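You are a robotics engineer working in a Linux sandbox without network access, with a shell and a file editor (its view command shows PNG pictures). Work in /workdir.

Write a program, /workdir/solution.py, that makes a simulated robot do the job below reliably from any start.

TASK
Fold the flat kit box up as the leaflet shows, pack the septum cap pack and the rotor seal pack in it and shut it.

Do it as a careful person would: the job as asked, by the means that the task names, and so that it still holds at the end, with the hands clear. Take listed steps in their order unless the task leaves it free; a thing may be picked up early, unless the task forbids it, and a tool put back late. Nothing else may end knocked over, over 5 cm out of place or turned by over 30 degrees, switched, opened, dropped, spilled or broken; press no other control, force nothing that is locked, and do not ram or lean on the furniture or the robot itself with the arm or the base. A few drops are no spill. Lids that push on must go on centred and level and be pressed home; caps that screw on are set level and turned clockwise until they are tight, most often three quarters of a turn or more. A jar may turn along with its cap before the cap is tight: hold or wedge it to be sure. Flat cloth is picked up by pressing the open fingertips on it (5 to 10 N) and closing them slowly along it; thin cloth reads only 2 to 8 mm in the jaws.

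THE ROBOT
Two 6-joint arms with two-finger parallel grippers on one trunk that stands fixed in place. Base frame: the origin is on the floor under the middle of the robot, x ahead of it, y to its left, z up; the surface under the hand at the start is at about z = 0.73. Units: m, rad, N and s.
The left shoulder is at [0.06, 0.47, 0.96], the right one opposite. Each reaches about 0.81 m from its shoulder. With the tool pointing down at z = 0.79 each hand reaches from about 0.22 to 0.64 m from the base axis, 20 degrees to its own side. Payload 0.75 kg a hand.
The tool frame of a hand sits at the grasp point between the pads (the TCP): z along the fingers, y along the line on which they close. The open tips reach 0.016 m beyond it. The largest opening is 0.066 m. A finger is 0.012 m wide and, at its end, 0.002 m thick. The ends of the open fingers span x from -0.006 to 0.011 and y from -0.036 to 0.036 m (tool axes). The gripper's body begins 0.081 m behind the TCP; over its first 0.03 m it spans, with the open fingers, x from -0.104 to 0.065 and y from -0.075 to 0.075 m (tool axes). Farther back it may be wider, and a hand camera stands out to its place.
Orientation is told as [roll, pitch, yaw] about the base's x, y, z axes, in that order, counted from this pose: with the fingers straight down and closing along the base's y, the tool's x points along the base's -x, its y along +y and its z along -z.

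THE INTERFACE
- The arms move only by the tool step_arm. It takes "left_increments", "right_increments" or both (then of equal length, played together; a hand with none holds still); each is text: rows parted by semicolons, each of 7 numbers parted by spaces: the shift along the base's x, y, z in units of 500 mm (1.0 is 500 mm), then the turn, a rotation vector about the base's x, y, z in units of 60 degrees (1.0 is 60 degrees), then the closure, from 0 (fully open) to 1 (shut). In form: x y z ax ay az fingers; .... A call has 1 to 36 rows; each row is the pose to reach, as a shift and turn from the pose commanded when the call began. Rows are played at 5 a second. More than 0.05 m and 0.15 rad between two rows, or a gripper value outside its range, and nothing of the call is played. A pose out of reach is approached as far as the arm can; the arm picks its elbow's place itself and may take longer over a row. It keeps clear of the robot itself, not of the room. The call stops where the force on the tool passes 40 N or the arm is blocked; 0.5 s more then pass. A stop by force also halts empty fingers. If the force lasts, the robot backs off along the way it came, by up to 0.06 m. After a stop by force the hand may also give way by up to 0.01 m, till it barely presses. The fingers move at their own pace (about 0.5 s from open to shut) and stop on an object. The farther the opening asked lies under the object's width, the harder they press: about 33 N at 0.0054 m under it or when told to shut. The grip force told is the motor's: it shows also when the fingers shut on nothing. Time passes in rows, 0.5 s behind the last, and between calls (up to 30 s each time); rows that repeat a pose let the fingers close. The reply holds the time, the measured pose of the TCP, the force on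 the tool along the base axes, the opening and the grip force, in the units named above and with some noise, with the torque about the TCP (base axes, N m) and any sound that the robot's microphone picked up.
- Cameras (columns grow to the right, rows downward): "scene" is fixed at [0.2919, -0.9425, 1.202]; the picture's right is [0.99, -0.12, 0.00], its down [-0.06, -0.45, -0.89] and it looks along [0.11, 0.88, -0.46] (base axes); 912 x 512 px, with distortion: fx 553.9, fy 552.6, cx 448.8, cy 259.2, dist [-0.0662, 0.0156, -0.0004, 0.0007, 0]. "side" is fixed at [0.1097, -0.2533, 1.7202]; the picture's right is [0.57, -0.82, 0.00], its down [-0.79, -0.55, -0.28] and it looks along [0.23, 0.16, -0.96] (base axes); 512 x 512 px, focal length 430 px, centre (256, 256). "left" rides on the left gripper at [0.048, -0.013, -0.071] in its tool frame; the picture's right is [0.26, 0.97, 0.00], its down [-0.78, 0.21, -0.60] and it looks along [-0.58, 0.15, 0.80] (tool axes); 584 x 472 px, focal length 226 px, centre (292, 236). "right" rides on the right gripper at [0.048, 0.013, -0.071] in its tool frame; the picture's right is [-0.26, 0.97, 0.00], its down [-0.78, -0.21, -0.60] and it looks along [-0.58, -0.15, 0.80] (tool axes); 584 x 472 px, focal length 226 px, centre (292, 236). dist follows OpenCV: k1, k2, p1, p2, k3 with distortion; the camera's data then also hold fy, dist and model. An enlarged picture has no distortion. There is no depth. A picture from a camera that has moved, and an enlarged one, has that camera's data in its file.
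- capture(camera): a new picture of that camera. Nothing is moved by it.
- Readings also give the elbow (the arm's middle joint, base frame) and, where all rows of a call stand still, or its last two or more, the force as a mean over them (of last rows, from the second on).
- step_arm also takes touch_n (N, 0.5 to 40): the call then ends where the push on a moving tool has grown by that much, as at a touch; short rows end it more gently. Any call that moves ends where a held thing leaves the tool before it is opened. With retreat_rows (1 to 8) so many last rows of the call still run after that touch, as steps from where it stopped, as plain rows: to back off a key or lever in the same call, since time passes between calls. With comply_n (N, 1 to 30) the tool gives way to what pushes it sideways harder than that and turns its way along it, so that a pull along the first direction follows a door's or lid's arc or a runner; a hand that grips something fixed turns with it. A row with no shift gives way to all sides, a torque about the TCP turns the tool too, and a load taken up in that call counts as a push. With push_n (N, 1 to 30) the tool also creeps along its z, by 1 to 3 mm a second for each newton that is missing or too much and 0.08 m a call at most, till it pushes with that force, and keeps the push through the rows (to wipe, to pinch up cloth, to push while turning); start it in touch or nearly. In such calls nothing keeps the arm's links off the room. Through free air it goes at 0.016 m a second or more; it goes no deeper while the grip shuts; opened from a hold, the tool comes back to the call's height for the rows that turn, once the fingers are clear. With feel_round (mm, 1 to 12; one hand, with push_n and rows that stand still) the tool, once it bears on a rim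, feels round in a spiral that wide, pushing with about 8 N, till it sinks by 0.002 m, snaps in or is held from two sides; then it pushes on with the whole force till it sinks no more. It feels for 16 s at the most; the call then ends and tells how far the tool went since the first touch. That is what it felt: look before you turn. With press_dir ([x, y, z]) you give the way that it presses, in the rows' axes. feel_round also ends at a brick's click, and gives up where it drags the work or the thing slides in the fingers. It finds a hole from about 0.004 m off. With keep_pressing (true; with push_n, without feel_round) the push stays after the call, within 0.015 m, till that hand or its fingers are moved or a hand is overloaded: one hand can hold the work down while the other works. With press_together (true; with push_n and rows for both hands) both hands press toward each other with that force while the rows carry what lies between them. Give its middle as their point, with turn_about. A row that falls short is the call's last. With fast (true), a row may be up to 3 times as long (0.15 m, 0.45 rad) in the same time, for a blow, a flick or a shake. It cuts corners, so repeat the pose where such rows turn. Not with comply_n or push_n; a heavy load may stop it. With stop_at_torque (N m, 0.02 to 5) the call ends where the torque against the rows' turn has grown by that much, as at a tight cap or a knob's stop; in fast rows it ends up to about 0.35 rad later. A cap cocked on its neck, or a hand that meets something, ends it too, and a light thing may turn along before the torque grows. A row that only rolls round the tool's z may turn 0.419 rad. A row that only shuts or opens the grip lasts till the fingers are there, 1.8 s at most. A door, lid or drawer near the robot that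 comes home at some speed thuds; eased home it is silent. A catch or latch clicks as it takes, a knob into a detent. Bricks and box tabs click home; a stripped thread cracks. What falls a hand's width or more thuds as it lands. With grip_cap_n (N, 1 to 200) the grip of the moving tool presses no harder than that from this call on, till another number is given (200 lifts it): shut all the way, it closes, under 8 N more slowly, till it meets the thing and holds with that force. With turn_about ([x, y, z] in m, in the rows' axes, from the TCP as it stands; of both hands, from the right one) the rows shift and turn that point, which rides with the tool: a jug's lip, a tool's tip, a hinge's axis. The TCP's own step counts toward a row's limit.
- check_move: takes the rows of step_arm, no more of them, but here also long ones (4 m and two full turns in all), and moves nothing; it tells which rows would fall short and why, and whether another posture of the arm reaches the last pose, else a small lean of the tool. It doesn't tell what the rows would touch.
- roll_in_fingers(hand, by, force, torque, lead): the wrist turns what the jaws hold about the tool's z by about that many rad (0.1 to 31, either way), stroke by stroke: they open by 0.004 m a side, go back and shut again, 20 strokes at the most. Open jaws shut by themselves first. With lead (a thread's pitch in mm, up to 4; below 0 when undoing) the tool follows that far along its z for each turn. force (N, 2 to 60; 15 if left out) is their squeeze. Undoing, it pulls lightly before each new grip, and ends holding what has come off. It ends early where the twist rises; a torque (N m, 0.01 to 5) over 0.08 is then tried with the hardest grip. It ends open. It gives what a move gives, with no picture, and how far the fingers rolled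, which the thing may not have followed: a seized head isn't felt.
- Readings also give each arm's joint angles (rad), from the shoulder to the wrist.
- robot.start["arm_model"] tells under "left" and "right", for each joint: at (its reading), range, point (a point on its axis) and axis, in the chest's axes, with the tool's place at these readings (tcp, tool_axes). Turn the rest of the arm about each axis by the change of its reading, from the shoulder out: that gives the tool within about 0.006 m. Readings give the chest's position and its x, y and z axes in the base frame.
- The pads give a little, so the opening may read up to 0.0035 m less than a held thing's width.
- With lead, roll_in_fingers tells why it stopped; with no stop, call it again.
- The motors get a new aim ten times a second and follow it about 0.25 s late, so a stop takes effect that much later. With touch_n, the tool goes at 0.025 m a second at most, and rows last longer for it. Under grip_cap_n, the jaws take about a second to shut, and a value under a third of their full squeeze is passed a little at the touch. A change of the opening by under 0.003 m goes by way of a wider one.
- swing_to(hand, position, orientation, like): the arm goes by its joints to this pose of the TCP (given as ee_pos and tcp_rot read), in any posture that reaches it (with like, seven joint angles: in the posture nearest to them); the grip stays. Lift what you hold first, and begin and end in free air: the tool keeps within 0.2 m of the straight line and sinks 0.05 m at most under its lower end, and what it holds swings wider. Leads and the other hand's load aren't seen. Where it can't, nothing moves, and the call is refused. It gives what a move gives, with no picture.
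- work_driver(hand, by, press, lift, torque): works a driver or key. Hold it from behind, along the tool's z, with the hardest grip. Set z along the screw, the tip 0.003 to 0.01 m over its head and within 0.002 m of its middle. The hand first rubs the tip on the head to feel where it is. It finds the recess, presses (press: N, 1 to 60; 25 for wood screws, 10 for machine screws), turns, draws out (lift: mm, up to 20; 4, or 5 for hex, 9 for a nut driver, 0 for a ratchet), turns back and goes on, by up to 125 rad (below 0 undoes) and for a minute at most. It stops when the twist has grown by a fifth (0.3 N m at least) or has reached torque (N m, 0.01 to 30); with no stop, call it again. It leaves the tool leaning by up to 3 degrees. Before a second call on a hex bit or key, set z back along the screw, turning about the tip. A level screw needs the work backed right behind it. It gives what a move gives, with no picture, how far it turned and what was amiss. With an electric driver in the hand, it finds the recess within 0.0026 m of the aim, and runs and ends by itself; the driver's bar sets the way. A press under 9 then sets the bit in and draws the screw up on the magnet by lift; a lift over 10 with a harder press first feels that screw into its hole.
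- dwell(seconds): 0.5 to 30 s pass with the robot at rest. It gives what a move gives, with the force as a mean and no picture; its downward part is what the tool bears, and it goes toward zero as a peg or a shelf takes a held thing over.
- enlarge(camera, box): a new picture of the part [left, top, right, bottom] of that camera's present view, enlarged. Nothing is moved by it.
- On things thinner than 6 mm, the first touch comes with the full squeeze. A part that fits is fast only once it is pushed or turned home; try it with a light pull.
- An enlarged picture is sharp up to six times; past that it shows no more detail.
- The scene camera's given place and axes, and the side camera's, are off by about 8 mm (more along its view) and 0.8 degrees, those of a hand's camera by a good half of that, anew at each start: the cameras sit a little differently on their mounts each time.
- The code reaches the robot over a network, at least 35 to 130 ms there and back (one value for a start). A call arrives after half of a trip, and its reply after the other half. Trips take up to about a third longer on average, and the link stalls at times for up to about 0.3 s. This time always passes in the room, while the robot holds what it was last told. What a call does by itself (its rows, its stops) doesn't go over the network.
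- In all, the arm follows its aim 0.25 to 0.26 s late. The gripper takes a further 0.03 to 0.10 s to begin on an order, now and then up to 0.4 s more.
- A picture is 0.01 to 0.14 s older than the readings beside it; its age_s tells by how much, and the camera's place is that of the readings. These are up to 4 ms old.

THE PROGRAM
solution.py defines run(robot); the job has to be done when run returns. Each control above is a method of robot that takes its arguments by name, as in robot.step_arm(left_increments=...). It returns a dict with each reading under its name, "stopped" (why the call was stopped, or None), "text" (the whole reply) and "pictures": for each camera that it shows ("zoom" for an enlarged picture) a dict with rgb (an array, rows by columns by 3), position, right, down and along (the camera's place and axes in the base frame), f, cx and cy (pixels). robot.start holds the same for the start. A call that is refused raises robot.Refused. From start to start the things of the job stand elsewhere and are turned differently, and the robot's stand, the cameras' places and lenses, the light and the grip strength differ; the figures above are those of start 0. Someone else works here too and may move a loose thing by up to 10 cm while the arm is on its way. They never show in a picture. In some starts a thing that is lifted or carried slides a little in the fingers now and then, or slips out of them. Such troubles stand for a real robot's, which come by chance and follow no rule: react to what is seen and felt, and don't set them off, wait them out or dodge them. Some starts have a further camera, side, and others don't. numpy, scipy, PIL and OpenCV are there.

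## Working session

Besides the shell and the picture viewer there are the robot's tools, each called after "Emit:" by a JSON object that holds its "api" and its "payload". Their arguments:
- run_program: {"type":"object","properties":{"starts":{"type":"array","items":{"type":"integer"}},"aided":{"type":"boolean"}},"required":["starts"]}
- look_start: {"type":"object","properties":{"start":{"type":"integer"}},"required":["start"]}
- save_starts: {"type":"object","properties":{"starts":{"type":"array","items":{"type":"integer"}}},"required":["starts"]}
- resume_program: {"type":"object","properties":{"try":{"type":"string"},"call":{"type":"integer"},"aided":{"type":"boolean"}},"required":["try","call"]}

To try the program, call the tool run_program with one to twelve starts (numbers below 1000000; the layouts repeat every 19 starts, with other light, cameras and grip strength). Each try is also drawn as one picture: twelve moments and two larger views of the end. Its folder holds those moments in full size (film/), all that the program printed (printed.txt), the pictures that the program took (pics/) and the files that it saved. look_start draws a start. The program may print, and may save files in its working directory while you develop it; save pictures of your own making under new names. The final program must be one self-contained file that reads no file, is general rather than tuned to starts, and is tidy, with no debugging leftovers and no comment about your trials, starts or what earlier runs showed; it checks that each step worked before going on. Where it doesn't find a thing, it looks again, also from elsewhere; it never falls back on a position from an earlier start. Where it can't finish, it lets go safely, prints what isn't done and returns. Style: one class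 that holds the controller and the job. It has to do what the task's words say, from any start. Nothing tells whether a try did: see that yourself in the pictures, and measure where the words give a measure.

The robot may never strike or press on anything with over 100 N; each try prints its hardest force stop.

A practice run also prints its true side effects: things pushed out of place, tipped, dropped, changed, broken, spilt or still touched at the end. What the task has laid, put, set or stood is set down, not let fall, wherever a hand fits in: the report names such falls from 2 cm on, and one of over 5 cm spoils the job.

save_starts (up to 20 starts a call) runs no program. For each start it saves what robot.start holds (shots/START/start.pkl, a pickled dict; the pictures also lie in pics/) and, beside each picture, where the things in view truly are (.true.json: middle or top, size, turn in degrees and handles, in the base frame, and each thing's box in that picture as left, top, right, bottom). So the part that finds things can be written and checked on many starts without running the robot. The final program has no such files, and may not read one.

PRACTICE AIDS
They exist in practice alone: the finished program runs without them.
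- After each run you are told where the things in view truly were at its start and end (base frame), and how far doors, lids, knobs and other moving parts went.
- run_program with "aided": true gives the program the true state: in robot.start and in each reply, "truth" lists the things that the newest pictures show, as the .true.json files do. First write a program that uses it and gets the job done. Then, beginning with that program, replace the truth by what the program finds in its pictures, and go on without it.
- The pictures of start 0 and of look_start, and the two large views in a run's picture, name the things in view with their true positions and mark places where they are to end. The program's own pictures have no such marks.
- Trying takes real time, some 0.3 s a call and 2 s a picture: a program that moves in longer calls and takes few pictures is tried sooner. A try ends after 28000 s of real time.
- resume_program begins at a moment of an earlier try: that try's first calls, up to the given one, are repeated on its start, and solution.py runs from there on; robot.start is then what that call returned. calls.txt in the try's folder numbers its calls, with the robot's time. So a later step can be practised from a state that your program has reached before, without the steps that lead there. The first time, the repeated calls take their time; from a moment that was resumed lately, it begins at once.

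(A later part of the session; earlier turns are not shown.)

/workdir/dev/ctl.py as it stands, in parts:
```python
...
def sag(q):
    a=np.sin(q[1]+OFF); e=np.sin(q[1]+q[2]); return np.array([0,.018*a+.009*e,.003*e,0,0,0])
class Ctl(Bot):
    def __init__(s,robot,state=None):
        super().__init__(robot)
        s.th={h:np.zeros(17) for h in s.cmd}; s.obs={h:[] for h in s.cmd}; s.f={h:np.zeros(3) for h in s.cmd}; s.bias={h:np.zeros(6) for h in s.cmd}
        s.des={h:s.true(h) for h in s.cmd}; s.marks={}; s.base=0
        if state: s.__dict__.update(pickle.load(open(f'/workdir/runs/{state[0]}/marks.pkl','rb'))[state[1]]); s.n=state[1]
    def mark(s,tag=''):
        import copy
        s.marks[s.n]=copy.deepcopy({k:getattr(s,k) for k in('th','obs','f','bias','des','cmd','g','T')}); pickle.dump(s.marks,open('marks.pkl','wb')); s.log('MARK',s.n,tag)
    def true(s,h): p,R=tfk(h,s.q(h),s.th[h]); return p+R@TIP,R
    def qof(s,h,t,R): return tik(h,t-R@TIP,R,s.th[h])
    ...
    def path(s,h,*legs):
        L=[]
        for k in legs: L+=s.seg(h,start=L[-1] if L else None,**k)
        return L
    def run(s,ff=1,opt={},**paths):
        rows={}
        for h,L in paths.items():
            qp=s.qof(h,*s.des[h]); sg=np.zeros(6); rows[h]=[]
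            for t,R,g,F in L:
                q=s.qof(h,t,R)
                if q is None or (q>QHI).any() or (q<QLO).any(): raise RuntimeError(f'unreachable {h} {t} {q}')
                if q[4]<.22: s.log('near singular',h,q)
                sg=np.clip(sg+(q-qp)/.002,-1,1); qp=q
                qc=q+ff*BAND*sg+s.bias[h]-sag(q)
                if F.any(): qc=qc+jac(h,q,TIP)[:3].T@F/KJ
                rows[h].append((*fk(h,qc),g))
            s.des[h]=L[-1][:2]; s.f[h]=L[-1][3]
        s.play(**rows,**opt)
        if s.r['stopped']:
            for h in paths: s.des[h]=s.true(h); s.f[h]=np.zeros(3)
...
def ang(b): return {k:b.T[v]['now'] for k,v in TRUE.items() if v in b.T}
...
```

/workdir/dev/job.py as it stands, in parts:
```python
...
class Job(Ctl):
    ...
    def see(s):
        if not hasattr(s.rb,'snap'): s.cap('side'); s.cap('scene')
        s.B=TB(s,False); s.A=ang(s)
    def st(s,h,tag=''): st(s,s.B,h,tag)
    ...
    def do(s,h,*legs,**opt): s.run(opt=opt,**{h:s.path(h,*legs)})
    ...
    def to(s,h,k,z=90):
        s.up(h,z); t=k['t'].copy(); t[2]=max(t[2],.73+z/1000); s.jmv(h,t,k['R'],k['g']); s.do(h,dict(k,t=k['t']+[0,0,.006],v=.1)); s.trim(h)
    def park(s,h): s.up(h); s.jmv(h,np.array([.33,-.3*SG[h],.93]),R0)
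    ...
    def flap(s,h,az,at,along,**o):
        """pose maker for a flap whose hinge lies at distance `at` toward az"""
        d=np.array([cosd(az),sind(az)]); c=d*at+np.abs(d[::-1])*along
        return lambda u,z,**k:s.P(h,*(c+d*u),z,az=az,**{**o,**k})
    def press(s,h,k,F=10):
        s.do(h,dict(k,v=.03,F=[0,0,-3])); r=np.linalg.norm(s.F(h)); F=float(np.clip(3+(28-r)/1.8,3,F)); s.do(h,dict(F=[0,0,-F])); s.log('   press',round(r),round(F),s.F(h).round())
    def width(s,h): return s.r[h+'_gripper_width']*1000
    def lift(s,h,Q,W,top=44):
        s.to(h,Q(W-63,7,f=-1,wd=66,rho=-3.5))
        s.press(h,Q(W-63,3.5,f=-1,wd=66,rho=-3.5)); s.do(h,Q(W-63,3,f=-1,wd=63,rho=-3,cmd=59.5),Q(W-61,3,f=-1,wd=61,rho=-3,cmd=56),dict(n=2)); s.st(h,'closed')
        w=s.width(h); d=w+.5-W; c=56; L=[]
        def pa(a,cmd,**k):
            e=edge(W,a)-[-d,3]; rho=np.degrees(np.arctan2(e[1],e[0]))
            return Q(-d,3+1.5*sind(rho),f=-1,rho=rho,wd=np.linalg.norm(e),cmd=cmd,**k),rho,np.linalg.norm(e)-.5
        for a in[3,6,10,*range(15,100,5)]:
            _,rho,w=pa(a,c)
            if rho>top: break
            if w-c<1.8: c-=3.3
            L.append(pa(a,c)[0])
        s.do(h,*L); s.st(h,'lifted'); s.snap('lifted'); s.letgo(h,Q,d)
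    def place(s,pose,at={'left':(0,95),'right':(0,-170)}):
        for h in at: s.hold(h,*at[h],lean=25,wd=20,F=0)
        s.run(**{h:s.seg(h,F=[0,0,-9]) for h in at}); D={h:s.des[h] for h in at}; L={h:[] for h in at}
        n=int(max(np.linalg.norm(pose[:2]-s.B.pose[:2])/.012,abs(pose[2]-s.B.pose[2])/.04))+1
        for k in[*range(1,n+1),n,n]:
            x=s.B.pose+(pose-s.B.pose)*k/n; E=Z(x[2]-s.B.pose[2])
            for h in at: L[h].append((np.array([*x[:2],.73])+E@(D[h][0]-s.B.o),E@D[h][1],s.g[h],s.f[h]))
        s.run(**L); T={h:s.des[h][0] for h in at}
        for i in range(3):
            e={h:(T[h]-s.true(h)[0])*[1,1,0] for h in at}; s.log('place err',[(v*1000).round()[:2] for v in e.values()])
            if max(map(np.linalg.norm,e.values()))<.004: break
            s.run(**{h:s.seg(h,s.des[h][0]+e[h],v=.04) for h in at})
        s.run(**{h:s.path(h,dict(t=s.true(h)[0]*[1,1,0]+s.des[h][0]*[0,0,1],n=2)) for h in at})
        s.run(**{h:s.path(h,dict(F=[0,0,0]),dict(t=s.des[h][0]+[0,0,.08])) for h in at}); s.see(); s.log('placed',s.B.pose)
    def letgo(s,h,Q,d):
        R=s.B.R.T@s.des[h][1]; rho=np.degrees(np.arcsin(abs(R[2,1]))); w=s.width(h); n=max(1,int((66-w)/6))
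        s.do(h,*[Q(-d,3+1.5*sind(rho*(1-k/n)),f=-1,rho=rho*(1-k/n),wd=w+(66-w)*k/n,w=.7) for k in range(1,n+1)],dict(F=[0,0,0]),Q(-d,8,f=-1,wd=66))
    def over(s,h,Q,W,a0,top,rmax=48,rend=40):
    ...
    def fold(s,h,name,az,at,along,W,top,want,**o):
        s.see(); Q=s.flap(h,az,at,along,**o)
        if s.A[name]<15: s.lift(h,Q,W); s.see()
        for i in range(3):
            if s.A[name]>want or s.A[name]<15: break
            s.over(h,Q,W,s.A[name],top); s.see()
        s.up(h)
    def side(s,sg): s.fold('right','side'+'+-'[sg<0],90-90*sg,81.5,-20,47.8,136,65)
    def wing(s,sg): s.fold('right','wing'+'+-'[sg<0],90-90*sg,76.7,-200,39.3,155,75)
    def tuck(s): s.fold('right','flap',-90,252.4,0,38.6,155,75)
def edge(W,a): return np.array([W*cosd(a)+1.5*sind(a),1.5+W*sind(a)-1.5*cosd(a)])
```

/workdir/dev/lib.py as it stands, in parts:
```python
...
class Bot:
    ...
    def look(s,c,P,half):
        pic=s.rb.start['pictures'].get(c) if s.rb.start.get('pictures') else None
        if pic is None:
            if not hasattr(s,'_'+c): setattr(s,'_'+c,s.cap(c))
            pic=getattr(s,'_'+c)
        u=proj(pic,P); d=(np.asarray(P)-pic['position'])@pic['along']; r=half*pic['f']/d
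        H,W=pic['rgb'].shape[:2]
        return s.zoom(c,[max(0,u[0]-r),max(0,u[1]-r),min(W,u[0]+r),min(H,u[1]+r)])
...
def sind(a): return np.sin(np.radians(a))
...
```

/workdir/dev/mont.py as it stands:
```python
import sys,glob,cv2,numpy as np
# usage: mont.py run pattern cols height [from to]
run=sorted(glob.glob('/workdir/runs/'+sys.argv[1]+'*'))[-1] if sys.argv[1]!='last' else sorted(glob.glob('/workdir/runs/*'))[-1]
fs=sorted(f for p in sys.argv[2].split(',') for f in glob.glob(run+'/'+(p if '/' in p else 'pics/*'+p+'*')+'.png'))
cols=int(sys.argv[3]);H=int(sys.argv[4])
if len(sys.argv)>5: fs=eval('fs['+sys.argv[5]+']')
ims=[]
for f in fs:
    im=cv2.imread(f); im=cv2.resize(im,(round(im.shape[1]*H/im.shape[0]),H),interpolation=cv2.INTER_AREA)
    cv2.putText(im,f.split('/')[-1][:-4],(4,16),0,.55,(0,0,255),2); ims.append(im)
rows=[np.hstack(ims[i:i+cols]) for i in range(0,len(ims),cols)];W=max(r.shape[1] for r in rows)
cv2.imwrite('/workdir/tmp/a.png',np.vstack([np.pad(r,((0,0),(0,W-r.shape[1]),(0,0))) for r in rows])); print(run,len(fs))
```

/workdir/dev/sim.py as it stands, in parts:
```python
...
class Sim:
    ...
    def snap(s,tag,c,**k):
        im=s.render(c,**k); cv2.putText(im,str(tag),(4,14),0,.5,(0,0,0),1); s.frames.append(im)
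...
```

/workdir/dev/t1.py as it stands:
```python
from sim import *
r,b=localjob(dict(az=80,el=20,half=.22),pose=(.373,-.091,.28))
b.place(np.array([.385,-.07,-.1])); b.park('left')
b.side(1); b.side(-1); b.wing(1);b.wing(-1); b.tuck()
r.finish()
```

```bash
cd /workdir; python - <<'E'
import re
s=open('dev/job.py').read()
a=s.index("    def lift(s"); b=s.index("    def place(s")
s=s[:a]+'''    def lift(s,h,Q,W,top=44):
        w=min(66,W+18); s.to(h,Q(W+3-w,7,f=-1,wd=w,rho=-3.5)); s.press(h,Q(W+3-w,3.5,f=-1,wd=w,rho=-3.5)); I=[]
        for i in range(4):
            c=w-6-3.25*i; s.do(h,Q(W-c-3,3,f=-1,wd=c+3,rho=i-3,cmd=c),dict(n=1)); I.append(f"{s.width(h)-W:.1f}/{s.r[h+'_grip_force']:.0f}")
        d=max(2,min(6,s.width(h)+.5-W)); L=[]
        for a in[3,6,10,*range(15,100,5)]:
            e=edge(W,a)-[-d,3]; rho=np.degrees(np.arctan2(e[1],e[0]))
            if rho>top: break
            if rho<0: continue
            if np.linalg.norm(e)-.5-c<2.5 and c>W-2: c-=3.25
            L.append(Q(-d,3+1.5*sind(rho),f=-1,rho=rho,wd=np.linalg.norm(e),cmd=c))
        s.do(h,*L); s.st(h,'lifted '+' '.join(I)); s.snap('lifted'); s.letgo(h,Q,d)
'''+s[b:]
a=s.index("        if s.A[name]<15: s.lift"); b=s.index("        for i in range(3):\n            if s.A[name]>want")
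s=s[:a]+'''        for i in range(3):
            if s.A[name]<15: s.lift(h,Q,W); s.see(); Q=s.flap(h,az,at,along,**o)
'''+s[b:]
open('dev/job.py','w').write(s)
E
cat > solution.py <<'E'
import sys; sys.path.insert(0,'/workdir/dev')
from job import *
def run(robot):
    b=Job(robot,('030_start4',54)); b.see(); b.log(b.B.pose)
    b.side(1); b.side(-1); b.mark()
    b.wing(1); b.wing(-1); b.tuck(); b.park('right'); b.see(); b.st('right'); b.mark()
E
python dev/t1.py | tail -30
```

```text
   press 7 10 [ 0. -0.  8.]
30 over 79 d=16 r e [ 2 -1 -1] dR [ 0.1  0.2 -0.1] F [2 1 9] w 47.8 3 side+=72 [-5 -1] 
   press 5 10 [ 0. -0.  9.]
35 over 136 d=22 r e [ 2 -2 -1] dR [-0.1 -0.  -0.1] F [ 1  0 10] w 14.0 2 side+=130 fear+=-3 bear+=-3 [-1  0] 
   press 10 10 [-0. -2.  7.]
47 lifted 12.4/1 9.9/3 7.8/7 4.7/7 r e [-3 -1 -1] dR [-0.4 -0.2  0.6] F [-1 -1 11] w 47.0 1 side+=70 fear+=-0 bear+=-0 side-=47 [0 0] 
   press 6 10 [-1. -1.  7.]
52 over 80 d=16 r e [-4 -1 -1] dR [-0.6  0.3  0.7] F [-2 -1 11] w 48.0 3 side-=68 [4 0] 
   press 6 10 [-1. -1.  7.]
57 over 106 d=21 r e [-1 -2 -1] dR [-0.3 -0.   0.5] F [-1 -1 11] w 38.0 1 side-=105 [0 0] 
   press 7 10 [-0.  0.  2.]
62 over 136 d=33 r e [-2 -1  0] dR [-0.4  0.3  0.3] F [-1 -1 11] w 23.2 3 side-=131 fear-=-4 bear-=-4 [0 0] 
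   press 8 10 [-1. -0.  9.]
74 lifted 12.4/1 11.1/7 8.8/10 5.5/10 r e [ 0 -1 -1] dR [ 0.1  0.4 -0.2] F [2 0 9] w 38.8 1 wing+=45 side-=71 fear-=-0 bear-=-0 [-1  0] 
   press 10 10 [ 1. -0. 10.]
79 over 94 d=24 r e [ 2 -1 -1] dR [ 0.  -0.  -0.1] F [2 0 7] w 40.1 3 wing+=92 [0 0] 
   press 2 10 [ 1. -0. 14.]
84 over 155 d=34 r e [ 0  0 -1] dR [-0.   0.2 -0. ] F [ 0  0 10] w 12.6 1 wing+=159 [0 0] 
   press 19 8 [-1. -1. 15.]
96 lifted 12.3/1 10.7/6 7.1/5 3.8/5 r e [-3 -1 -1] dR [-0.3  0.2  0.4] F [-1  0  8] w 38.2 0 wing+=87 wing-=47 [0 0] 
   press 6 10 [-1. -0.  5.]
101 over 95 d=24 r e [-6 -1 -1] dR [-0.3  0.8  1. ] F [-2  0  9] w 40.5 3 wing-=79 [2 1] 
   press 6 10 [-1. -1.  5.]
106 over 155 d=31 r e [-3 -1 -1] dR [-0.3  0.5  0.5] F [-1  0 10] w 11.7 2 wing-=154 [0 0] 
   press 16 10 [-1.  0. 11.]
118 lifted 12.2/1 10.8/6 8.1/8 4.9/8 r e [ 0 -3 -1] dR [-0.   0.3 -0.4] F [ 0 -1 10] w 37.7 0 flap=45 wing-=84 [ 0 -1] 
   press 7 10 [-1. -1.  8.]
123 over 95 d=25 r e [-1 -7 -1] dR [-0.9  0.7 -0.8] F [-1 -3 10] w 40.0 3 flap=73 [0 6] 
   press 7 10 [-1. -1.  8.]
128 over 155 d=30 r e [-1 -5 -1] dR [-0.7  0.4 -0.5] F [-1 -2 10] w 12.3 3 flap=148 [0 0] 
```

Emit:
{"api": "resume_program", "payload": {"try": "030_start4", "call": 54, "aided": true}}

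```text
start 4: the program crashed; ended at 191 s after 66 calls; force stops 0; side effects: kit box is still touched; kit box right side is still touched; picture: runs/031_start4/film.png
truly, at the start (base frame, m): flat kit box middle [0.373, -0.091, 0.731], turned -164.0 degrees; septum cap pack middle [0.349, 0.176, 0.742], turned -64.0 degrees; flat kit box inside top [0.374, -0.093, 0.733], turned -164.0 degrees; rotor seal pack middle [0.469, 0.15, 0.741], turned 113.0 degrees; flat kit box right side middle [0.272, -0.121, 0.731], turned to -0.0 degrees (shut 90.0, open 0.0); flat kit box front wall middle [0.346, 0.001, 0.731], turned to -0.0 degrees (shut 90.0, open 0.0); flat kit box back wall middle [0.4, -0.183, 0.731], turned to -0.0 degrees (shut 90.0, open 0.0); flat kit box right front ear middle [0.245, -0.027, 0.731], turned to -0.0 degrees (shut 90.0, open 0.0); flat kit box right back ear middle [0.298, -0.212, 0.731], turned to 0.0 degrees (shut 90.0, open 0.0); flat kit box wall top middle [0.339, 0.027, 0.731], turned to -0.0 degrees (shut 90.0, open 0.0); flat kit box left side middle [0.475, -0.062, 0.731], turned to -0.0 degrees (shut 90.0, open 0.0); flat kit box inner wall middle [0.331, 0.053, 0.731], turned to 0.0 degrees (shut 90.0, open 0.0); flat kit box left front ear middle [0.447, 0.032, 0.731], turned to -0.0 degrees (shut 90.0, open 0.0); flat kit box left back ear middle [0.501, -0.153, 0.731], turned to 0.0 degrees (shut 90.0, open 0.0); flat kit box lid middle [0.425, -0.27, 0.731], turned to 0.0 degrees (shut 90.0, open 0.0); flat kit box right lid wing middle [0.335, -0.3, 0.731], turned to 0.0 degrees (shut 90.0, open 0.0)
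truly, at the end (base frame, m): flat kit box middle [0.394, -0.077, 0.731], turned -178.0 degrees; septum cap pack middle [0.349, 0.176, 0.742], turned -64.0 degrees; flat kit box inside top [0.394, -0.079, 0.733], turned -178.0 degrees; rotor seal pack middle [0.469, 0.15, 0.741], turned 113.0 degrees; flat kit box right side middle [0.289, -0.082, 0.739], turned to 18.1 degrees (shut 90.0, open 0.0); flat kit box right back ear middle [0.293, -0.177, 0.739], turned to 0.2 degrees (shut 90.0, open 0.0); flat kit box right front ear middle [0.286, 0.016, 0.739], turned to 0.4 degrees (shut 90.0, open 0.0); flat kit box back wall middle [0.398, -0.173, 0.732], turned to 0.1 degrees (shut 90.0, open 0.0); flat kit box front wall middle [0.39, 0.018, 0.732], turned to 0.6 degrees (shut 90.0, open 0.0); flat kit box wall top middle [0.389, 0.046, 0.732], turned to 0.5 degrees (shut 90.0, open 0.0); flat kit box right lid wing middle [0.306, -0.27, 0.732], turned to 0.2 degrees (shut 90.0, open 0.0); flat kit box inner wall middle [0.388, 0.073, 0.733], turned to -0.0 degrees (shut 90.0, open 0.0); flat kit box lid middle [0.401, -0.263, 0.732], turned to -0.1 degrees (shut 90.0, open 0.0); flat kit box left side middle [0.499, -0.073, 0.732], turned to 0.1 degrees (shut 90.0, open 0.0); flat kit box left back ear middle [0.503, -0.168, 0.732], turned to 0.0 degrees (shut 90.0, open 0.0); flat kit box left front ear middle [0.495, 0.024, 0.732], turned to 0.3 degrees (shut 90.0, open 0.0)
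truly, parts that move: flat kit box right side turns from 90 (shut) to 0 (open) degrees: -0 at the start, -0.1 to 18.1 on the way, 18.1 at the end; flat kit box front wall turns from 90 (shut) to 0 (open) degrees: -0 at the start, -0.1 to 0.6 on the way, 0.6 at the end; flat kit box back wall turns from 90 (shut) to 0 (open) degrees: -0 at the start, -0.1 to 0.1 on the way, 0.1 at the end; flat kit box right front ear turns from 90 (shut) to 0 (open) degrees: -0 at the start, -0 to 0.5 on the way, 0.4 at the end; flat kit box right back ear turns from 90 (shut) to 0 (open) degrees: 0 at the start, 0 to 0.3 on the way, 0.2 at the end; flat kit box wall top turns from 90 (shut) to 0 (open) degrees: -0 at the start, -0 to 1 on the way, 0.5 at the end; flat kit box left side turns from 90 (shut) to 0 (open) degrees: -0 at the start, -0 to 3.9 on the way, 0.1 at the end; flat kit box inner wall turns from 90 (shut) to 0 (open) degrees: 0 at the start, 0 to 0 on the way, -0 at the end
Traceback (most recent call last):
  File "solution.py", line 5, in run
    b.side(1); b.side(-1); b.mark()
               ~~~~~~^^^^
  File "/workdir/dev/job.py", line 89, in side
    def side(s,sg): s.fold('right','side'+'+-'[sg<0],90-90*sg,81.5,-20,47.8,136,65)
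                    ~~~~~~^^^^^^^^^^^^^^^^^^^^^^^^^^^^^^^^^^^^^^^^^^^^^^^^^^^^^^^^^
  File "/workdir/dev/job.py", line 84, in fold
    if s.A[name]<15: s.lift(h,Q,W); s.see(); Q=s.flap(h,az,at,along,**o)
                     ~~~~~~^^^^^^^
  File "/workdir/dev/job.py", line 46, in lift
    s.do(h,*L); s.st(h,'lifted '+' '.join(I)); s.snap('lifted'); s.letgo(h,Q,d)
    ~~~~^^^^^^
  File "/workdir/dev/job.py", line 17, in do
    def do(s,h,*legs,**opt): s.run(opt=opt,**{h:s.path(h,*legs)})
                             ~~~~~^^^^^^^^^^^^^^^^^^^^^^^^^^^^^^^
  File "/workdir/dev/ctl.py", line 51, in run
    s.play(**rows,**opt)
    ~~~~~~^^^^^^^^^^^^^^
  File "/workdir/dev/lib.py", line 56, in play
    if s.strict and (tx or s.r['stopped']): s.log('ABORT',s.n,s.r['stopped']); raise Abort
                                                                               ^^^^^^^^^^^
lib.Abort
```

```bash
cd /workdir; cut -c1-170 $(ls -d runs/* | tail -1)/log.txt | grep -v press
```

```text
[ 0.3926 -0.0778  0.0389]
64 lifted 11.7/0 10.0/4 6.7/6 3.0/4 r e [-2  0 -3] dR [ 1.   1.1 -1.6] F [3 4 2] w 43.8 0  [-3  0] 
75 lifted 12.1/0 9.8/2 7.0/3 3.3/4 r e [-2 -1 -2] dR [ 0.5  0.8 -2. ] F [3 2 3] w 43.9 0  [-2  0] 
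86 lifted 12.7/0 9.9/3 7.5/5 4.1/4 r e [ 1  1 -2] dR [ 1.   0.6 -1.7] F [3 4 3] w 46.5 0  [0 1] 
98 lifted 11.8/0 10.8/6 7.8/7 6.5/12 r e [-1  2 -4] dR [-0.9 -3.4  3.2] F [-10  -3  19] w 45.2 0  [ 1 -1] 
109 lifted 11.6/0 8.6/0 6.8/2 3.6/4 r e [ 2  1 -4] dR [-0.6 -1.4  1.6] F [-12  -9   9] w 42.8 0  [4 1] 
ABORT 120 stopped in row 10 (right hand): the held thing left the tool; the commanded pose is now the measured one
```

```bash
cd /workdir; grep -n "Q\|go(\|mv(\|run(" runs/022_start4/solution.py | head -30; cat > solution.py <<'E'
import sys; sys.path.insert(0,'/workdir/dev')
from job import *
def run(robot):
    s=Job(robot,('030_start4',54)); s.strict=False; s.see(); h='right'; W=47.8
    for sg in(1,-1):
        Q=s.flap(h,90-90*sg,81.5,-20); n='side'+'+-'[sg<0]
        def show(tag,pic=False):
            if pic: s.look('scene',s.B.p(sg*110,-20,12),.04)
            else: s.cap('side')
            t=s.B.inv(s.true(h)[0]); R=s.B.R.T@s.true(h)[1]; y=R[:,1]*np.sign(R[0,1]*sg); w=s.width(h)
            s.log(s.n,tag,'out',(t+y*w/2)[[0,2]].round(1),'in',(t-y*w/2)[[0,2]].round(1),'rho',np.degrees(np.arcsin(y[2])).round(1),'tx',np.degrees(np.arcsin(R[2,0])).round(1),'w',round(w,1),round(s.r[h+'_grip_force'],1),'F',s.F(h).round(),'a',ang(s)[n])
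        w=66; s.to(h,Q(W+3-w,7,f=-1,wd=w,rho=-3.5)); show('above'); s.press(h,Q(W+3-w,3.5,f=-1,wd=w,rho=-3.5)); show('down',1)
        for i in range(4):
            c=w-6-3.25*i; s.do(h,Q(W-c-3,3,f=-1,wd=c+3,rho=i-3,cmd=c),dict(n=1)); show(f'c{c:.0f}',i in(1,3))
        d=max(2,min(6,s.width(h)+.5-W))
        for a in[6,10,15,25]:
            e=edge(W,a)-[-d,3]; rho=np.degrees(np.arctan2(e[1],e[0]))
            s.do(h,Q(-d,3+1.5*sind(rho),f=-1,rho=rho,wd=np.linalg.norm(e),cmd=c)); show(f'a{a}',a==10)
        s.letgo(h,Q,d); s.see()
E
```

```text
3:def run(robot):
8:    k=pose(66,40,-3,66); b.jmv(h,k['t'],k['R'],g=0)
10:        t=b.r['time_s']; b.run(right=[(*b.des[h],G(w),np.zeros(3)) for w in W]); b.log(W,b.r['right_gripper_width'],b.r['time_s']-t)
11:    b.mv(h,**pose(66,10,-3.5,66,v=.05)); b.trim(h)
12:    b.mv(h,**pose(66,3.5,-3.5,66,v=.03,F=[0,0,-10])); st(b,B,h,'down')
14:        b.mv(h,**pose(129.3-w-3,3,rho,w+3,cmd=66*(1-b.g[h]))); b.mv(h,g=G(w)); st(b,B,h,rho)
19:        b.run(right=b.path(h,*[pa(a,c,w=.4) for a in A])); st(b,B,h,A[-1])
21:    b.mv(h,**pa(30,47.2,w=.5)); b.mv(h,**pose(66,10,5,66,F=[0,0,0])); st(b,B,h,'rel')
25:    b.mv(h,**pose(62,4,0,66)); st(b,B,h,'low')
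31:    b.run(right=b.path(h,*L)); b.mv(h,g=1,n=2); st(b,B,h,'pinch');b.look('scene',B.p(-100,0,15),.1); b.mark()
36:        b.run(right=b.path(h,*[rot(a) for a in range(90,top+1,15)])); st(b,B,h,top)
37:        b.run(right=b.path(h,rot(max(top-25,88)),dict(g=.3,n=3))); st(b,B,h,'rel')
38:        b.mv(h,g=1,n=4)
39:    b.mv(h,g=.3,n=3); dw(b,20); st(b,B,h,'20s');b.look('scene',B.p(-100,0,15),.1);dw(b,30); st(b,B,h,'50s')
```

Emit:
{"api": "resume_program", "payload": {"try": "030_start4", "call": 54, "aided": true}}

```text
start 4: the program ran to its end; ended at 135 s after 49 calls; force stops 1, the hardest at 40 N; side effects: kit box is still touched; picture: runs/032_start4/film.png
truly, at the start (base frame, m): flat kit box middle [0.373, -0.091, 0.731], turned -164.0 degrees; septum cap pack middle [0.349, 0.176, 0.742], turned -64.0 degrees; flat kit box inside top [0.374, -0.093, 0.733], turned -164.0 degrees; rotor seal pack middle [0.469, 0.15, 0.741], turned 113.0 degrees; flat kit box right side middle [0.272, -0.121, 0.731], turned to -0.0 degrees (shut 90.0, open 0.0); flat kit box front wall middle [0.346, 0.001, 0.731], turned to -0.0 degrees (shut 90.0, open 0.0); flat kit box back wall middle [0.4, -0.183, 0.731], turned to -0.0 degrees (shut 90.0, open 0.0); flat kit box right front ear middle [0.245, -0.027, 0.731], turned to -0.0 degrees (shut 90.0, open 0.0); flat kit box right back ear middle [0.298, -0.212, 0.731], turned to 0.0 degrees (shut 90.0, open 0.0); flat kit box wall top middle [0.339, 0.027, 0.731], turned to -0.0 degrees (shut 90.0, open 0.0); flat kit box left side middle [0.475, -0.062, 0.731], turned to -0.0 degrees (shut 90.0, open 0.0); flat kit box inner wall middle [0.331, 0.053, 0.731], turned to 0.0 degrees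 (shut 90.0, open 0.0); flat kit box left front ear middle [0.447, 0.032, 0.731], turned to -0.0 degrees (shut 90.0, open 0.0); flat kit box left back ear middle [0.501, -0.153, 0.731], turned to 0.0 degrees (shut 90.0, open 0.0); flat kit box lid middle [0.425, -0.27, 0.731], turned to 0.0 degrees (shut 90.0, open 0.0); flat kit box right lid wing middle [0.335, -0.3, 0.731], turned to 0.0 degrees (shut 90.0, open 0.0)
truly, at the end (base frame, m): flat kit box middle [0.392, -0.076, 0.731], turned -178.0 degrees; septum cap pack middle [0.349, 0.176, 0.742], turned -64.0 degrees; flat kit box inside top [0.392, -0.078, 0.733], turned -178.0 degrees; rotor seal pack middle [0.469, 0.15, 0.741], turned 113.0 degrees; flat kit box right side middle [0.286, -0.08, 0.733], turned to 4.7 degrees (shut 90.0, open 0.0); flat kit box right back ear middle [0.291, -0.175, 0.733], turned to 0.1 degrees (shut 90.0, open 0.0); flat kit box right front ear middle [0.283, 0.017, 0.734], turned to 0.2 degrees (shut 90.0, open 0.0); flat kit box back wall middle [0.396, -0.172, 0.732], turned to 0.1 degrees (shut 90.0, open 0.0); flat kit box front wall middle [0.388, 0.02, 0.732], turned to 0.4 degrees (shut 90.0, open 0.0); flat kit box wall top middle [0.387, 0.047, 0.732], turned to 0.8 degrees (shut 90.0, open 0.0); flat kit box right lid wing middle [0.305, -0.269, 0.732], turned to 0.2 degrees (shut 90.0, open 0.0); flat kit box inner wall middle [0.386, 0.074, 0.732], turned to 0.0 degrees (shut 90.0, open 0.0); flat kit box lid middle [0.4, -0.262, 0.732], turned to -0.1 degrees (shut 90.0, open 0.0); flat kit box left side middle [0.497, -0.071, 0.732], turned to 1.9 degrees (shut 90.0, open 0.0); flat kit box left back ear middle [0.501, -0.167, 0.732], turned to 0.0 degrees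 (shut 90.0, open 0.0); flat kit box left front ear middle [0.493, 0.026, 0.732], turned to 0.1 degrees (shut 90.0, open 0.0)
truly, parts that move: flat kit box right side turns from 90 (shut) to 0 (open) degrees: -0 at the start, -0 to 23.2 on the way, 4.7 at the end; flat kit box front wall turns from 90 (shut) to 0 (open) degrees: -0 at the start, -0 to 0.4 on the way, 0.4 at the end; flat kit box back wall turns from 90 (shut) to 0 (open) degrees: -0 at the start, -0 to 0.2 on the way, 0.1 at the end; flat kit box right front ear turns from 90 (shut) to 0 (open) degrees: -0 at the start, -0 to 0.2 on the way, 0.2 at the end; flat kit box right back ear turns from 90 (shut) to 0 (open) degrees: 0 at the start, 0 to 0.1 on the way, 0.1 at the end; flat kit box wall top turns from 90 (shut) to 0 (open) degrees: -0 at the start, -0 to 1 on the way, 0.8 at the end; flat kit box left side turns from 90 (shut) to 0 (open) degrees: -0 at the start, -0 to 14 on the way, 1.9 at the end; flat kit box inner wall turns from 90 (shut) to 0 (open) degrees: 0 at the start, 0 to 0 on the way, 0 at the end
```

```bash
cd /workdir; cut -c1-170 $(ls -d runs/* | tail -1)/log.txt; python dev/mont.py last zoom 4 400
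```

```text
58 above out [133.9  14.2] in [68.3 17.5] rho -2.8 tx -0.4 w 65.7 0.0 F [0. 1. 3.] a 0.1
   press 19 8 [-7. -6. 12.]
62 down out [130.1  -1. ] in [65.5  3.2] rho -3.8 tx 0.1 w 64.8 0.0 F [-7. -6. 12.] a 0.1
64 c60 out [129.1  -1.2] in [69.3  1.6] rho -2.7 tx -0.2 w 59.9 0.1 F [2. 1. 7.] a 0.1
66 c57 out [129.   -0.7] in [69.8  1.7] rho -2.3 tx -0.0 w 59.2 7.1 F [12.  9.  7.] a 0.6
68 c54 out [127.8   0.3] in [71.9  1.9] rho -1.6 tx 0.3 w 55.9 7.0 F [16. 13.  8.] a 1.7
70 c50 out [125.9   0.3] in [73.3  0.9] rho -0.7 tx 0.2 w 52.6 7.3 F [13. 10.  8.] a 3.0
72 a6 out [125.4   2.1] in [73.3  1. ] rho 1.1 tx 0.1 w 52.1 7.1 F [13. 10.  8.] a 5.2
74 a10 out [125.5   6.8] in [73.5  2.4] rho 4.9 tx 0.0 w 52.2 6.7 F [12. 10.  7.] a 9.2
76 a15 out [124.7  10.5] in [73.4  2.2] rho 9.1 tx -0.3 w 52.0 6.1 F [13. 10.  7.] a 14.0
78 a25 out [120.6  17.7] in [73.7  2.8] rho 17.7 tx -0.7 w 49.2 0.1 F [9. 9. 9.] a 1.8
83 above out [-132.3    6.2] in [-66.8   9.8] rho -3.2 tx 0.2 w 65.6 0.0 F [2. 3. 4.] a 0.1
   press 11 10 [-3. -5. 12.]
86 down out [-132.3    0.1] in [-67.1   3.7] rho -3.2 tx -0.0 w 65.3 0.1 F [-3. -5. 12.] a 0.1
88 c60 out [-131.9   -0.2] in [-71.3   2.4] rho -2.5 tx 0.3 w 60.6 0.4 F [-7. -9. 16.] a 0.1
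90 c57 out [-129.8    0.7] in [-72.    2.4] rho -1.8 tx 0.2 w 57.8 3.4 F [-2. -3. 12.] a 0.9
92 c54 out [-128.8    1.9] in [-72.7   3.1] rho -1.2 tx 0.2 w 56.1 6.4 F [-4. -6. 11.] a 1.9
94 c50 out [-129.3    2.2] in [-76.2   2.1] rho 0.1 tx 0.4 w 53.1 8.0 F [-6. -8. 13.] a 3.2
96 a6 out [-128.5    4.5] in [-75.5   2.6] rho 2.1 tx 0.2 w 53.0 8.1 F [-6. -8. 14.] a 5.6
98 a10 out [-128.7    7.9] in [-76.2   2.9] rho 5.5 tx 0.6 w 52.7 7.0 F [-6. -8. 14.] a 9.3
100 a15 out [-127.3   11.4] in [-75.3   2.8] rho 9.4 tx 0.5 w 52.7 6.7 F [-8. -7. 14.] a 13.8
102 a25 out [-125.    19.2] in [-75.8   3.4] rho 17.8 tx 1.2 w 51.7 5.8 F [-10.  -8.  16.] a 23.2
  stopped: 103 stopped in row 2 (right hand): the force on the tool passed its limit at 40 N (the readings are from after the
/workdir/runs/032_start4 8
```

View /workdir/tmp/a.png

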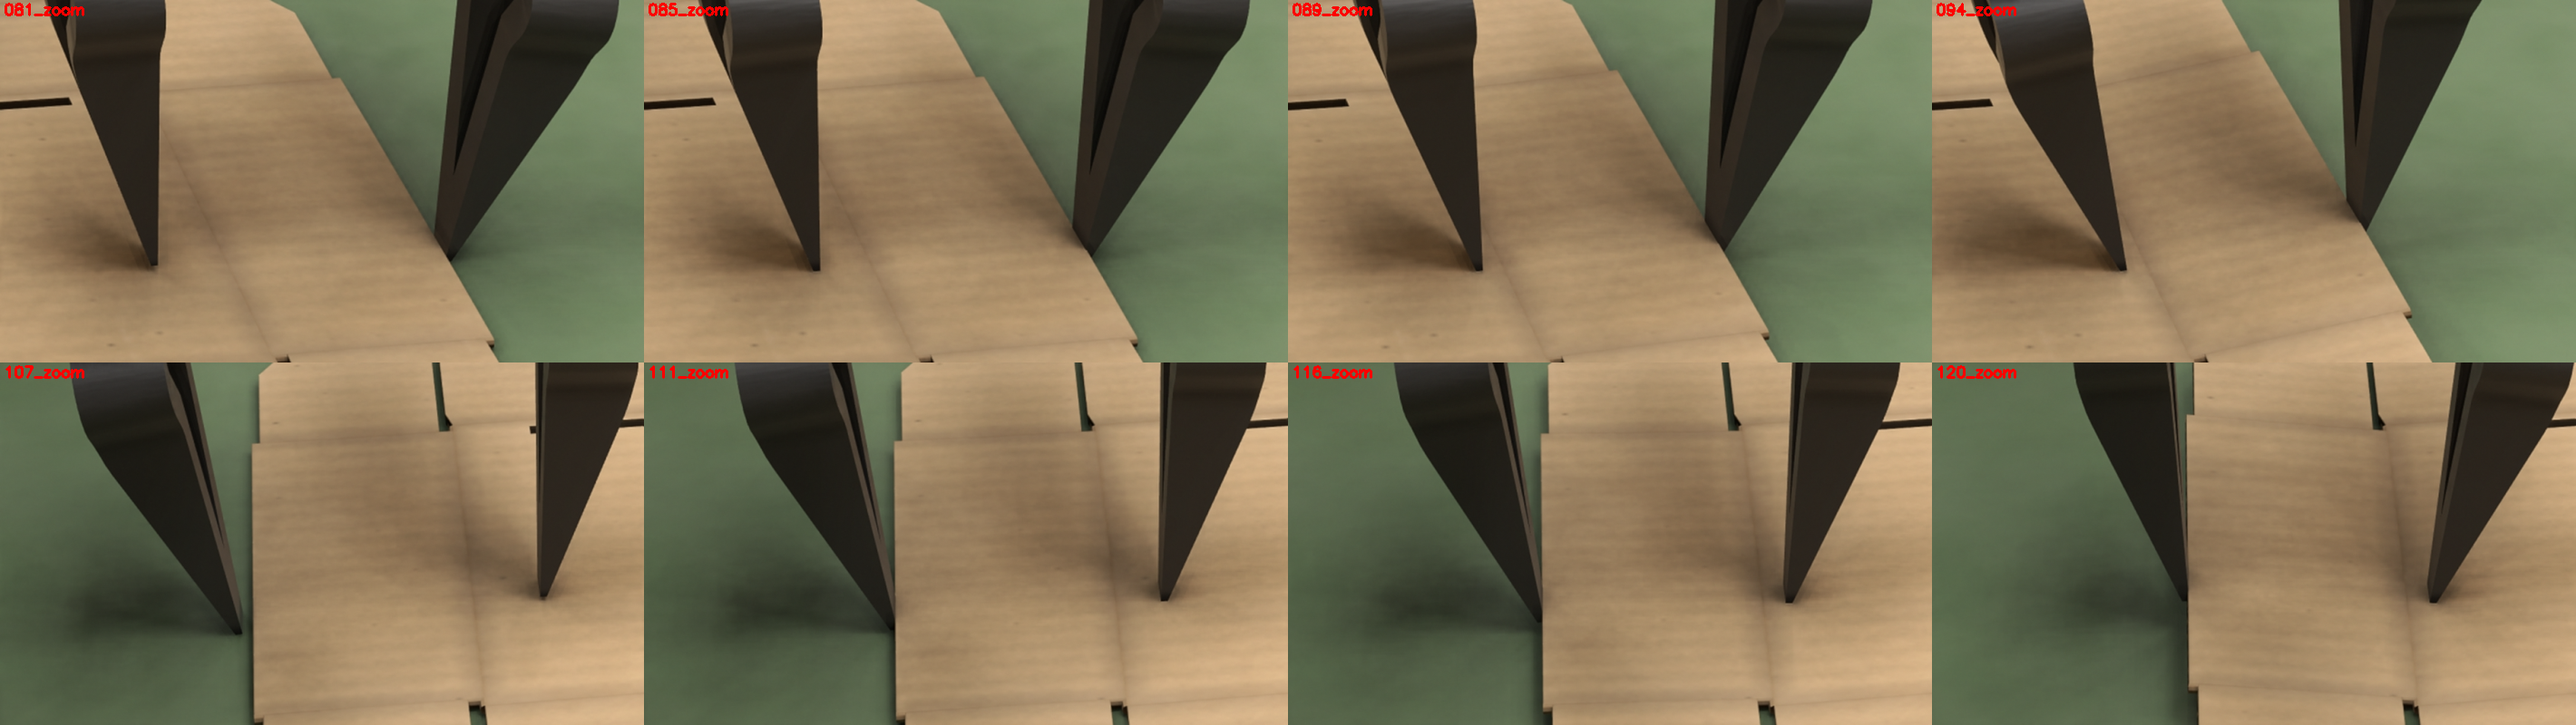

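```bash
cd /workdir; python - <<'E'
s=open('dev/ctl.py').read()
s=s.replace("qp=s.qof(h,*s.des[h]); sg=np.zeros(6); rows[h]=[]","qp=s.qof(h,*s.des[h]); sg=s.sg[h]; rows[h]=[]")
s=s.replace("s.des[h]=L[-1][:2]; s.f[h]=L[-1][3]","s.des[h]=L[-1][:2]; s.f[h]=L[-1][3]; s.sg[h]=sg")
s=s.replace("s.marks={}; s.base=0","s.marks={}; s.base=0; s.sg={h:np.zeros(6) for h in s.cmd}")
s=s.replace("for k in('th','obs','f','bias','des','cmd','g','T')}","for k in('th','obs','f','bias','des','cmd','g','T','sg')}")
open('dev/ctl.py','w').write(s)
s=open('dev/job.py').read()
a=s.index("    def lift(s"); b=s.index("    def place(s")
s=s[:a]+'''    def lift(s,h,Q,W,top=44,P=15):
        w=min(66,W+21); s.to(h,Q(W+3-w,7,f=-1,wd=w,rho=-3.5)); s.do(h,Q(W+3-w,3.5,f=-1,wd=w,rho=-3.5,v=.03,F=[0,0,-P])); I=[f'{np.linalg.norm(s.F(h)):.0f}']
        note=lambda:I.append(f"{s.width(h)-W:.1f}/{s.r[h+'_grip_force']:.0f}/{np.linalg.norm(s.F(h)):.0f}")
        for i in range(4):
            c=w-6-3.25*i; s.do(h,Q(W-c-3,3,f=-1,wd=c+3,rho=i-3,cmd=c),dict(n=1)); note()
            if s.r[h+'_grip_force']>10: break
        d=max(2,s.width(h)+.5-W)
        for A in(range(6,21,3),range(21,80,3)):
            L=[]
            for a in A:
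                e=edge(W,a)-[-d,3]; rho=np.degrees(np.arctan2(e[1],e[0]))
                if rho>top: break
                if np.linalg.norm(e)-.5-c<2.7 and c>W-4: c-=3.25
                L.append(Q(-d,3+1.5*sind(rho),f=-1,rho=rho,wd=np.linalg.norm(e),cmd=c))
            s.do(h,*L); note()
        s.st(h,'lifted '+' '.join(I)); s.snap('lifted'); s.letgo(h,Q,d)
'''+s[b:]
s=s.replace("wd=w+(66-w)*k/n,w=.7) for k in range(1,n+1)],dict(F=[0,0,0])","wd=w+(66-w)*k/n,w=.4,F=[0,0,-6]) for k in range(1,n+1)],dict(F=[0,0,0])")
open('dev/job.py','w').write(s)
E
cat > solution.py <<'E'
import sys; sys.path.insert(0,'/workdir/dev')
from job import *
def run(robot):
    b=Job(robot,('030_start4',54)); b.see(); b.log(b.B.pose)
    b.side(1); b.side(-1); b.mark()
    b.wing(1); b.wing(-1); b.tuck(); b.park('right'); b.see(); b.st('right'); b.mark()
E
```

```text
(no output)
```

Emit:
{"api": "resume_program", "payload": {"try": "030_start4", "call": 54, "aided": true}}

```text
start 4: the program crashed; ended at 161 s after 34 calls; force stops 0; side effects: kit box left side is still touched; picture: runs/033_start4/film.png
truly, at the start (base frame, m): flat kit box middle [0.373, -0.091, 0.731], turned -164.0 degrees; septum cap pack middle [0.349, 0.176, 0.742], turned -64.0 degrees; flat kit box inside top [0.374, -0.093, 0.733], turned -164.0 degrees; rotor seal pack middle [0.469, 0.15, 0.741], turned 113.0 degrees; flat kit box right side middle [0.272, -0.121, 0.731], turned to -0.0 degrees (shut 90.0, open 0.0); flat kit box front wall middle [0.346, 0.001, 0.731], turned to -0.0 degrees (shut 90.0, open 0.0); flat kit box back wall middle [0.4, -0.183, 0.731], turned to -0.0 degrees (shut 90.0, open 0.0); flat kit box right front ear middle [0.245, -0.027,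 0.731], turned to -0.0 degrees (shut 90.0, open 0.0); flat kit box right back ear middle [0.298, -0.212, 0.731], turned to 0.0 degrees (shut 90.0, open 0.0); flat kit box wall top middle [0.339, 0.027, 0.731], turned to -0.0 degrees (shut 90.0, open 0.0); flat kit box left side middle [0.475, -0.062, 0.731], turned to -0.0 degrees (shut 90.0, open 0.0); flat kit box inner wall middle [0.331, 0.053, 0.731], turned to 0.0 degrees (shut 90.0, open 0.0); flat kit box left front ear middle [0.447, 0.032, 0.731], turned to -0.0 degrees (shut 90.0, open 0.0); flat kit box left back ear middle [0.501, -0.153, 0.731], turned to 0.0 degrees (shut 90.0, open 0.0); flat kit box lid middle [0.425, -0.27, 0.731], turned to 0.0 degrees (shut 90.0, open 0.0); flat kit box right lid wing middle [0.335, -0.3, 0.731], turned to 0.0 degrees (shut 90.0, open 0.0)
truly, at the end (base frame, m): flat kit box middle [0.36, -0.077, 0.731], turned 178.0 degrees; septum cap pack middle [0.349, 0.176, 0.742], turned -64.0 degrees; flat kit box inside top [0.359, -0.079, 0.733], turned 178.0 degrees; rotor seal pack middle [0.469, 0.15, 0.741], turned 113.0 degrees; flat kit box left side middle [0.424, -0.079, 0.749], turned to 133.4 degrees (shut 90.0, open 0.0); flat kit box left back ear middle [0.422, -0.174, 0.749], turned to -1.3 degrees (shut 90.0, open 0.0); flat kit box back wall middle [0.357, -0.173, 0.732], turned to 0.2 degrees (shut 90.0, open 0.0); flat kit box left front ear middle [0.428, 0.018, 0.749], turned to -1.3 degrees (shut 90.0, open 0.0); flat kit box front wall middle [0.362, 0.018, 0.732], turned to 0.1 degrees (shut 90.0, open 0.0); flat kit box wall top middle [0.363, 0.046, 0.732], turned to 0.6 degrees (shut 90.0, open 0.0); flat kit box right side middle [0.254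, -0.074, 0.732], turned to 0.3 degrees (shut 90.0, open 0.0); flat kit box lid middle [0.354, -0.263, 0.732], turned to -0.2 degrees (shut 90.0, open 0.0); flat kit box right back ear middle [0.251, -0.169, 0.732], turned to 0.2 degrees (shut 90.0, open 0.0); flat kit box left lid wing middle [0.449, -0.269, 0.732], turned to 0.3 degrees (shut 90.0, open 0.0); flat kit box inner wall middle [0.364, 0.073, 0.732], turned to -0.0 degrees (shut 90.0, open 0.0); flat kit box right front ear middle [0.257, 0.023, 0.732], turned to 0.3 degrees (shut 90.0, open 0.0)
truly, parts that move: flat kit box right side turns from 90 (shut) to 0 (open) degrees: -0 at the start, -0 to 0.3 on the way, 0.3 at the end; flat kit box front wall turns from 90 (shut) to 0 (open) degrees: -0 at the start, -0 to 0.5 on the way, 0.1 at the end; flat kit box back wall turns from 90 (shut) to 0 (open) degrees: -0 at the start, -0 to 0.3 on the way, 0.2 at the end; flat kit box right front ear turns from 90 (shut) to 0 (open) degrees: -0 at the start, -0 to 0.3 on the way, 0.3 at the end; flat kit box right back ear turns from 90 (shut) to 0 (open) degrees: 0 at the start, 0 to 0.2 on the way, 0.2 at the end; flat kit box wall top turns from 90 (shut) to 0 (open) degrees: -0 at the start, -0 to 1 on the way, 0.6 at the end; flat kit box left side turns from 90 (shut) to 0 (open) degrees: -0 at the start, -0 to 133.6 on the way, 133.4 at the end; flat kit box inner wall turns from 90 (shut) to 0 (open) degrees: 0 at the start, 0 to 0 on the way, -0 at the end
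Traceback (most recent call last):
  File "solution.py", line 5, in run
    b.side(1); b.side(-1); b.mark()
    ~~~~~~^^^
  File "/workdir/dev/job.py", line 93, in side
    def side(s,sg): s.fold('right','side'+'+-'[sg<0],90-90*sg,81.5,-20,47.8,136,65)
                    ~~~~~~^^^^^^^^^^^^^^^^^^^^^^^^^^^^^^^^^^^^^^^^^^^^^^^^^^^^^^^^^
  File "/workdir/dev/job.py", line 91, in fold
    s.over(h,Q,W,s.A[name],top); s.see()
    ~~~~~~^^^^^^^^^^^^^^^^^^^^^
  File "/workdir/dev/job.py", line 84, in over
    s.do(h,*L,dict(n=4)); s.st(h,f'over {T[-1][0]:.0f} d={d:.0f}'); s.snap('over'); s.letgo(h,Q,d)
    ~~~~^^^^^^^^^^^^^^^^
  File "/workdir/dev/job.py", line 17, in do
    def do(s,h,*legs,**opt): s.run(opt=opt,**{h:s.path(h,*legs)})
                             ~~~~~^^^^^^^^^^^^^^^^^^^^^^^^^^^^^^^
  File "/workdir/dev/ctl.py", line 51, in run
    s.play(**rows,**opt)
    ~~~~~~^^^^^^^^^^^^^^
  File "/workdir/dev/lib.py", line 56, in play
    if s.strict and (tx or s.r['stopped']): s.log('ABORT',s.n,s.r['stopped']); raise Abort
                                                                               ^^^^^^^^^^^
lib.Abort
```

```bash
cd /workdir; cut -c1-200 $(ls -d runs/* | tail -1)/log.txt | grep -v press
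```

```text
[ 0.3926 -0.0778  0.0389]
63 lifted 37 11.9/0/25 11.0/6/24 10.6/14/23 10.1/12/22 -0.6/0/20 r e [-2 -5 -4] dR [ 3.4  2.9 -5.1] F [10  9 15] w 47.2 0 side+=8 [-9  1] 
73 lifted 33 11.7/0/25 10.1/3/24 9.8/11/23 8.6/8/23 -1.0/0/24 r e [-3 -7 -4] dR [ 2.9  2.8 -4.1] F [ 9  5 22] w 46.8 0 side+=22 [-3 -1] 
78 over 87 d=17 r e [-1 -6 -3] dR [ 1.5  2.  -2.7] F [ 6  4 17] w 44.5 0 side+=62 [-15  -1] 
83 over 104 d=21 r e [-2 -3 -3] dR [ 2.   2.1 -2.8] F [ 7  6 20] w 37.4 0 side+=101 [-3  0] 
ABORT 88 stopped in row 17 (right hand): the held thing left the tool; the commanded pose is now the measured one
```

```bash
cd /workdir; cat > dev/qe.py <<'E'
import sys,glob; sys.path.insert(0,'/workdir/dev')
from ctl import *
run=sorted(glob.glob('/workdir/runs/'+sys.argv[1]+'*'))[-1]; H=pickle.load(open(run+'/hist.pkl','rb')); a,b=int(sys.argv[2]),int(sys.argv[3]); h=sys.argv[4] if len(sys.argv)>4 else 'right'
for e in H:
    if a<=e['n']<=b:
        r=e['r']; q=q6(r[h+'_joint angles']); qc=ik(h,*e['cmd'][h]); J=jac(h,q); W=np.r_[r[h+'_contact_force'],r[h+'_torque']]
        print(e['n'],len(e['rows'].get(h,[])),'q',q.round(2),'c-q',((qc+sag(q)-q)*1000).round(),'tau',(-J.T@W).round(2),'F',W[:3].round(),W[3:].round(2))
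E
python dev/qe.py 033 56 65
```

```text
56 22 q [ 0.7   1.02  0.63  0.05  1.54 -0.94] c-q [  3.  15. -13.  -4.   6.   3.] tau [-0.71 -3.41 -5.7  -0.2  -4.72  0.03] F [-20. -16.  -1.] [ 0.27 -0.2   0.01]
57 4 q [ 0.7   1.12  0.71  0.05  1.36 -0.96] c-q [ 2. 20. -8.  2.  3. -0.] tau [-0.2   1.19  0.07 -0.12 -0.75 -0.03] F [-2. -1.  3.] [-0.21  0.29 -0.01]
58 3 q [ 0.7   1.15  0.7   0.04  1.37 -0.95] c-q [ -1.  60.   7.   4. -12.  -9.] tau [-0.18 11.05  1.26  0.15 -4.51 -0.14] F [-20. -16.  27.] [ 0.29 -0.93 -0.14]
59 2 q [ 0.7   1.13  0.73  0.03  1.33 -0.96] c-q [ 5. 37. 20.  1. -2.  7.] tau [ 0.28 12.35  9.38 -0.12  3.32  0.08] F [16. 13. 15.] [-0.31  0.52  0.09]
60 2 q [ 0.7   1.13  0.74  0.04  1.32 -0.96] c-q [  7.  33.  27.  -9. -11.  12.] tau [ 0.1  11.73  8.68 -0.48  2.8   0.03] F [14. 12. 15.] [-0.18  0.8   0.04]
61 2 q [ 0.7   1.11  0.77  0.03  1.3  -0.95] c-q [  6.  35.  19. -10. -11.  12.] tau [ 0.75 11.93  8.44 -0.26  2.35  0.02] F [13. 10. 16.] [-0.19  0.85  0.02]
62 5 q [ 0.75  0.94  1.1  -0.12  0.98 -0.82] c-q [ 16.  33.  34.  -0. -11.  34.] tau [ 0.39 10.84  8.75  0.41  2.71  0.21] F [12. 10. 15.] [-0.24  0.8   0.18]
63 12 q [ 0.9   0.8   1.55 -1.05  0.61  0.22] c-q [17. 43. 30.  8.  0. 13.] tau [ 0.1  10.79  9.2   1.93  1.38 -0.11] F [10.  9. 15.] [0.25 0.21 0.06]
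64 14 q [ 0.7   1.11  0.76  0.02  1.3  -0.94] c-q [  0. -18.  -3.   2.  -3.  -1.] tau [ 0.28 -2.82 -1.14  0.25  0.43  0.03] F [ 1. -0. -6.] [ 0.12 -0.34  0.03]
65 4 q [ 0.7   1.    0.7   0.02  1.47 -0.94] c-q [  1. -22.   4.   2.  -5.  -4.] tau [ 0.24 -3.33 -1.45  0.23  0.44  0.02] F [ 1.  0. -6.] [ 0.11 -0.31  0.02]
```

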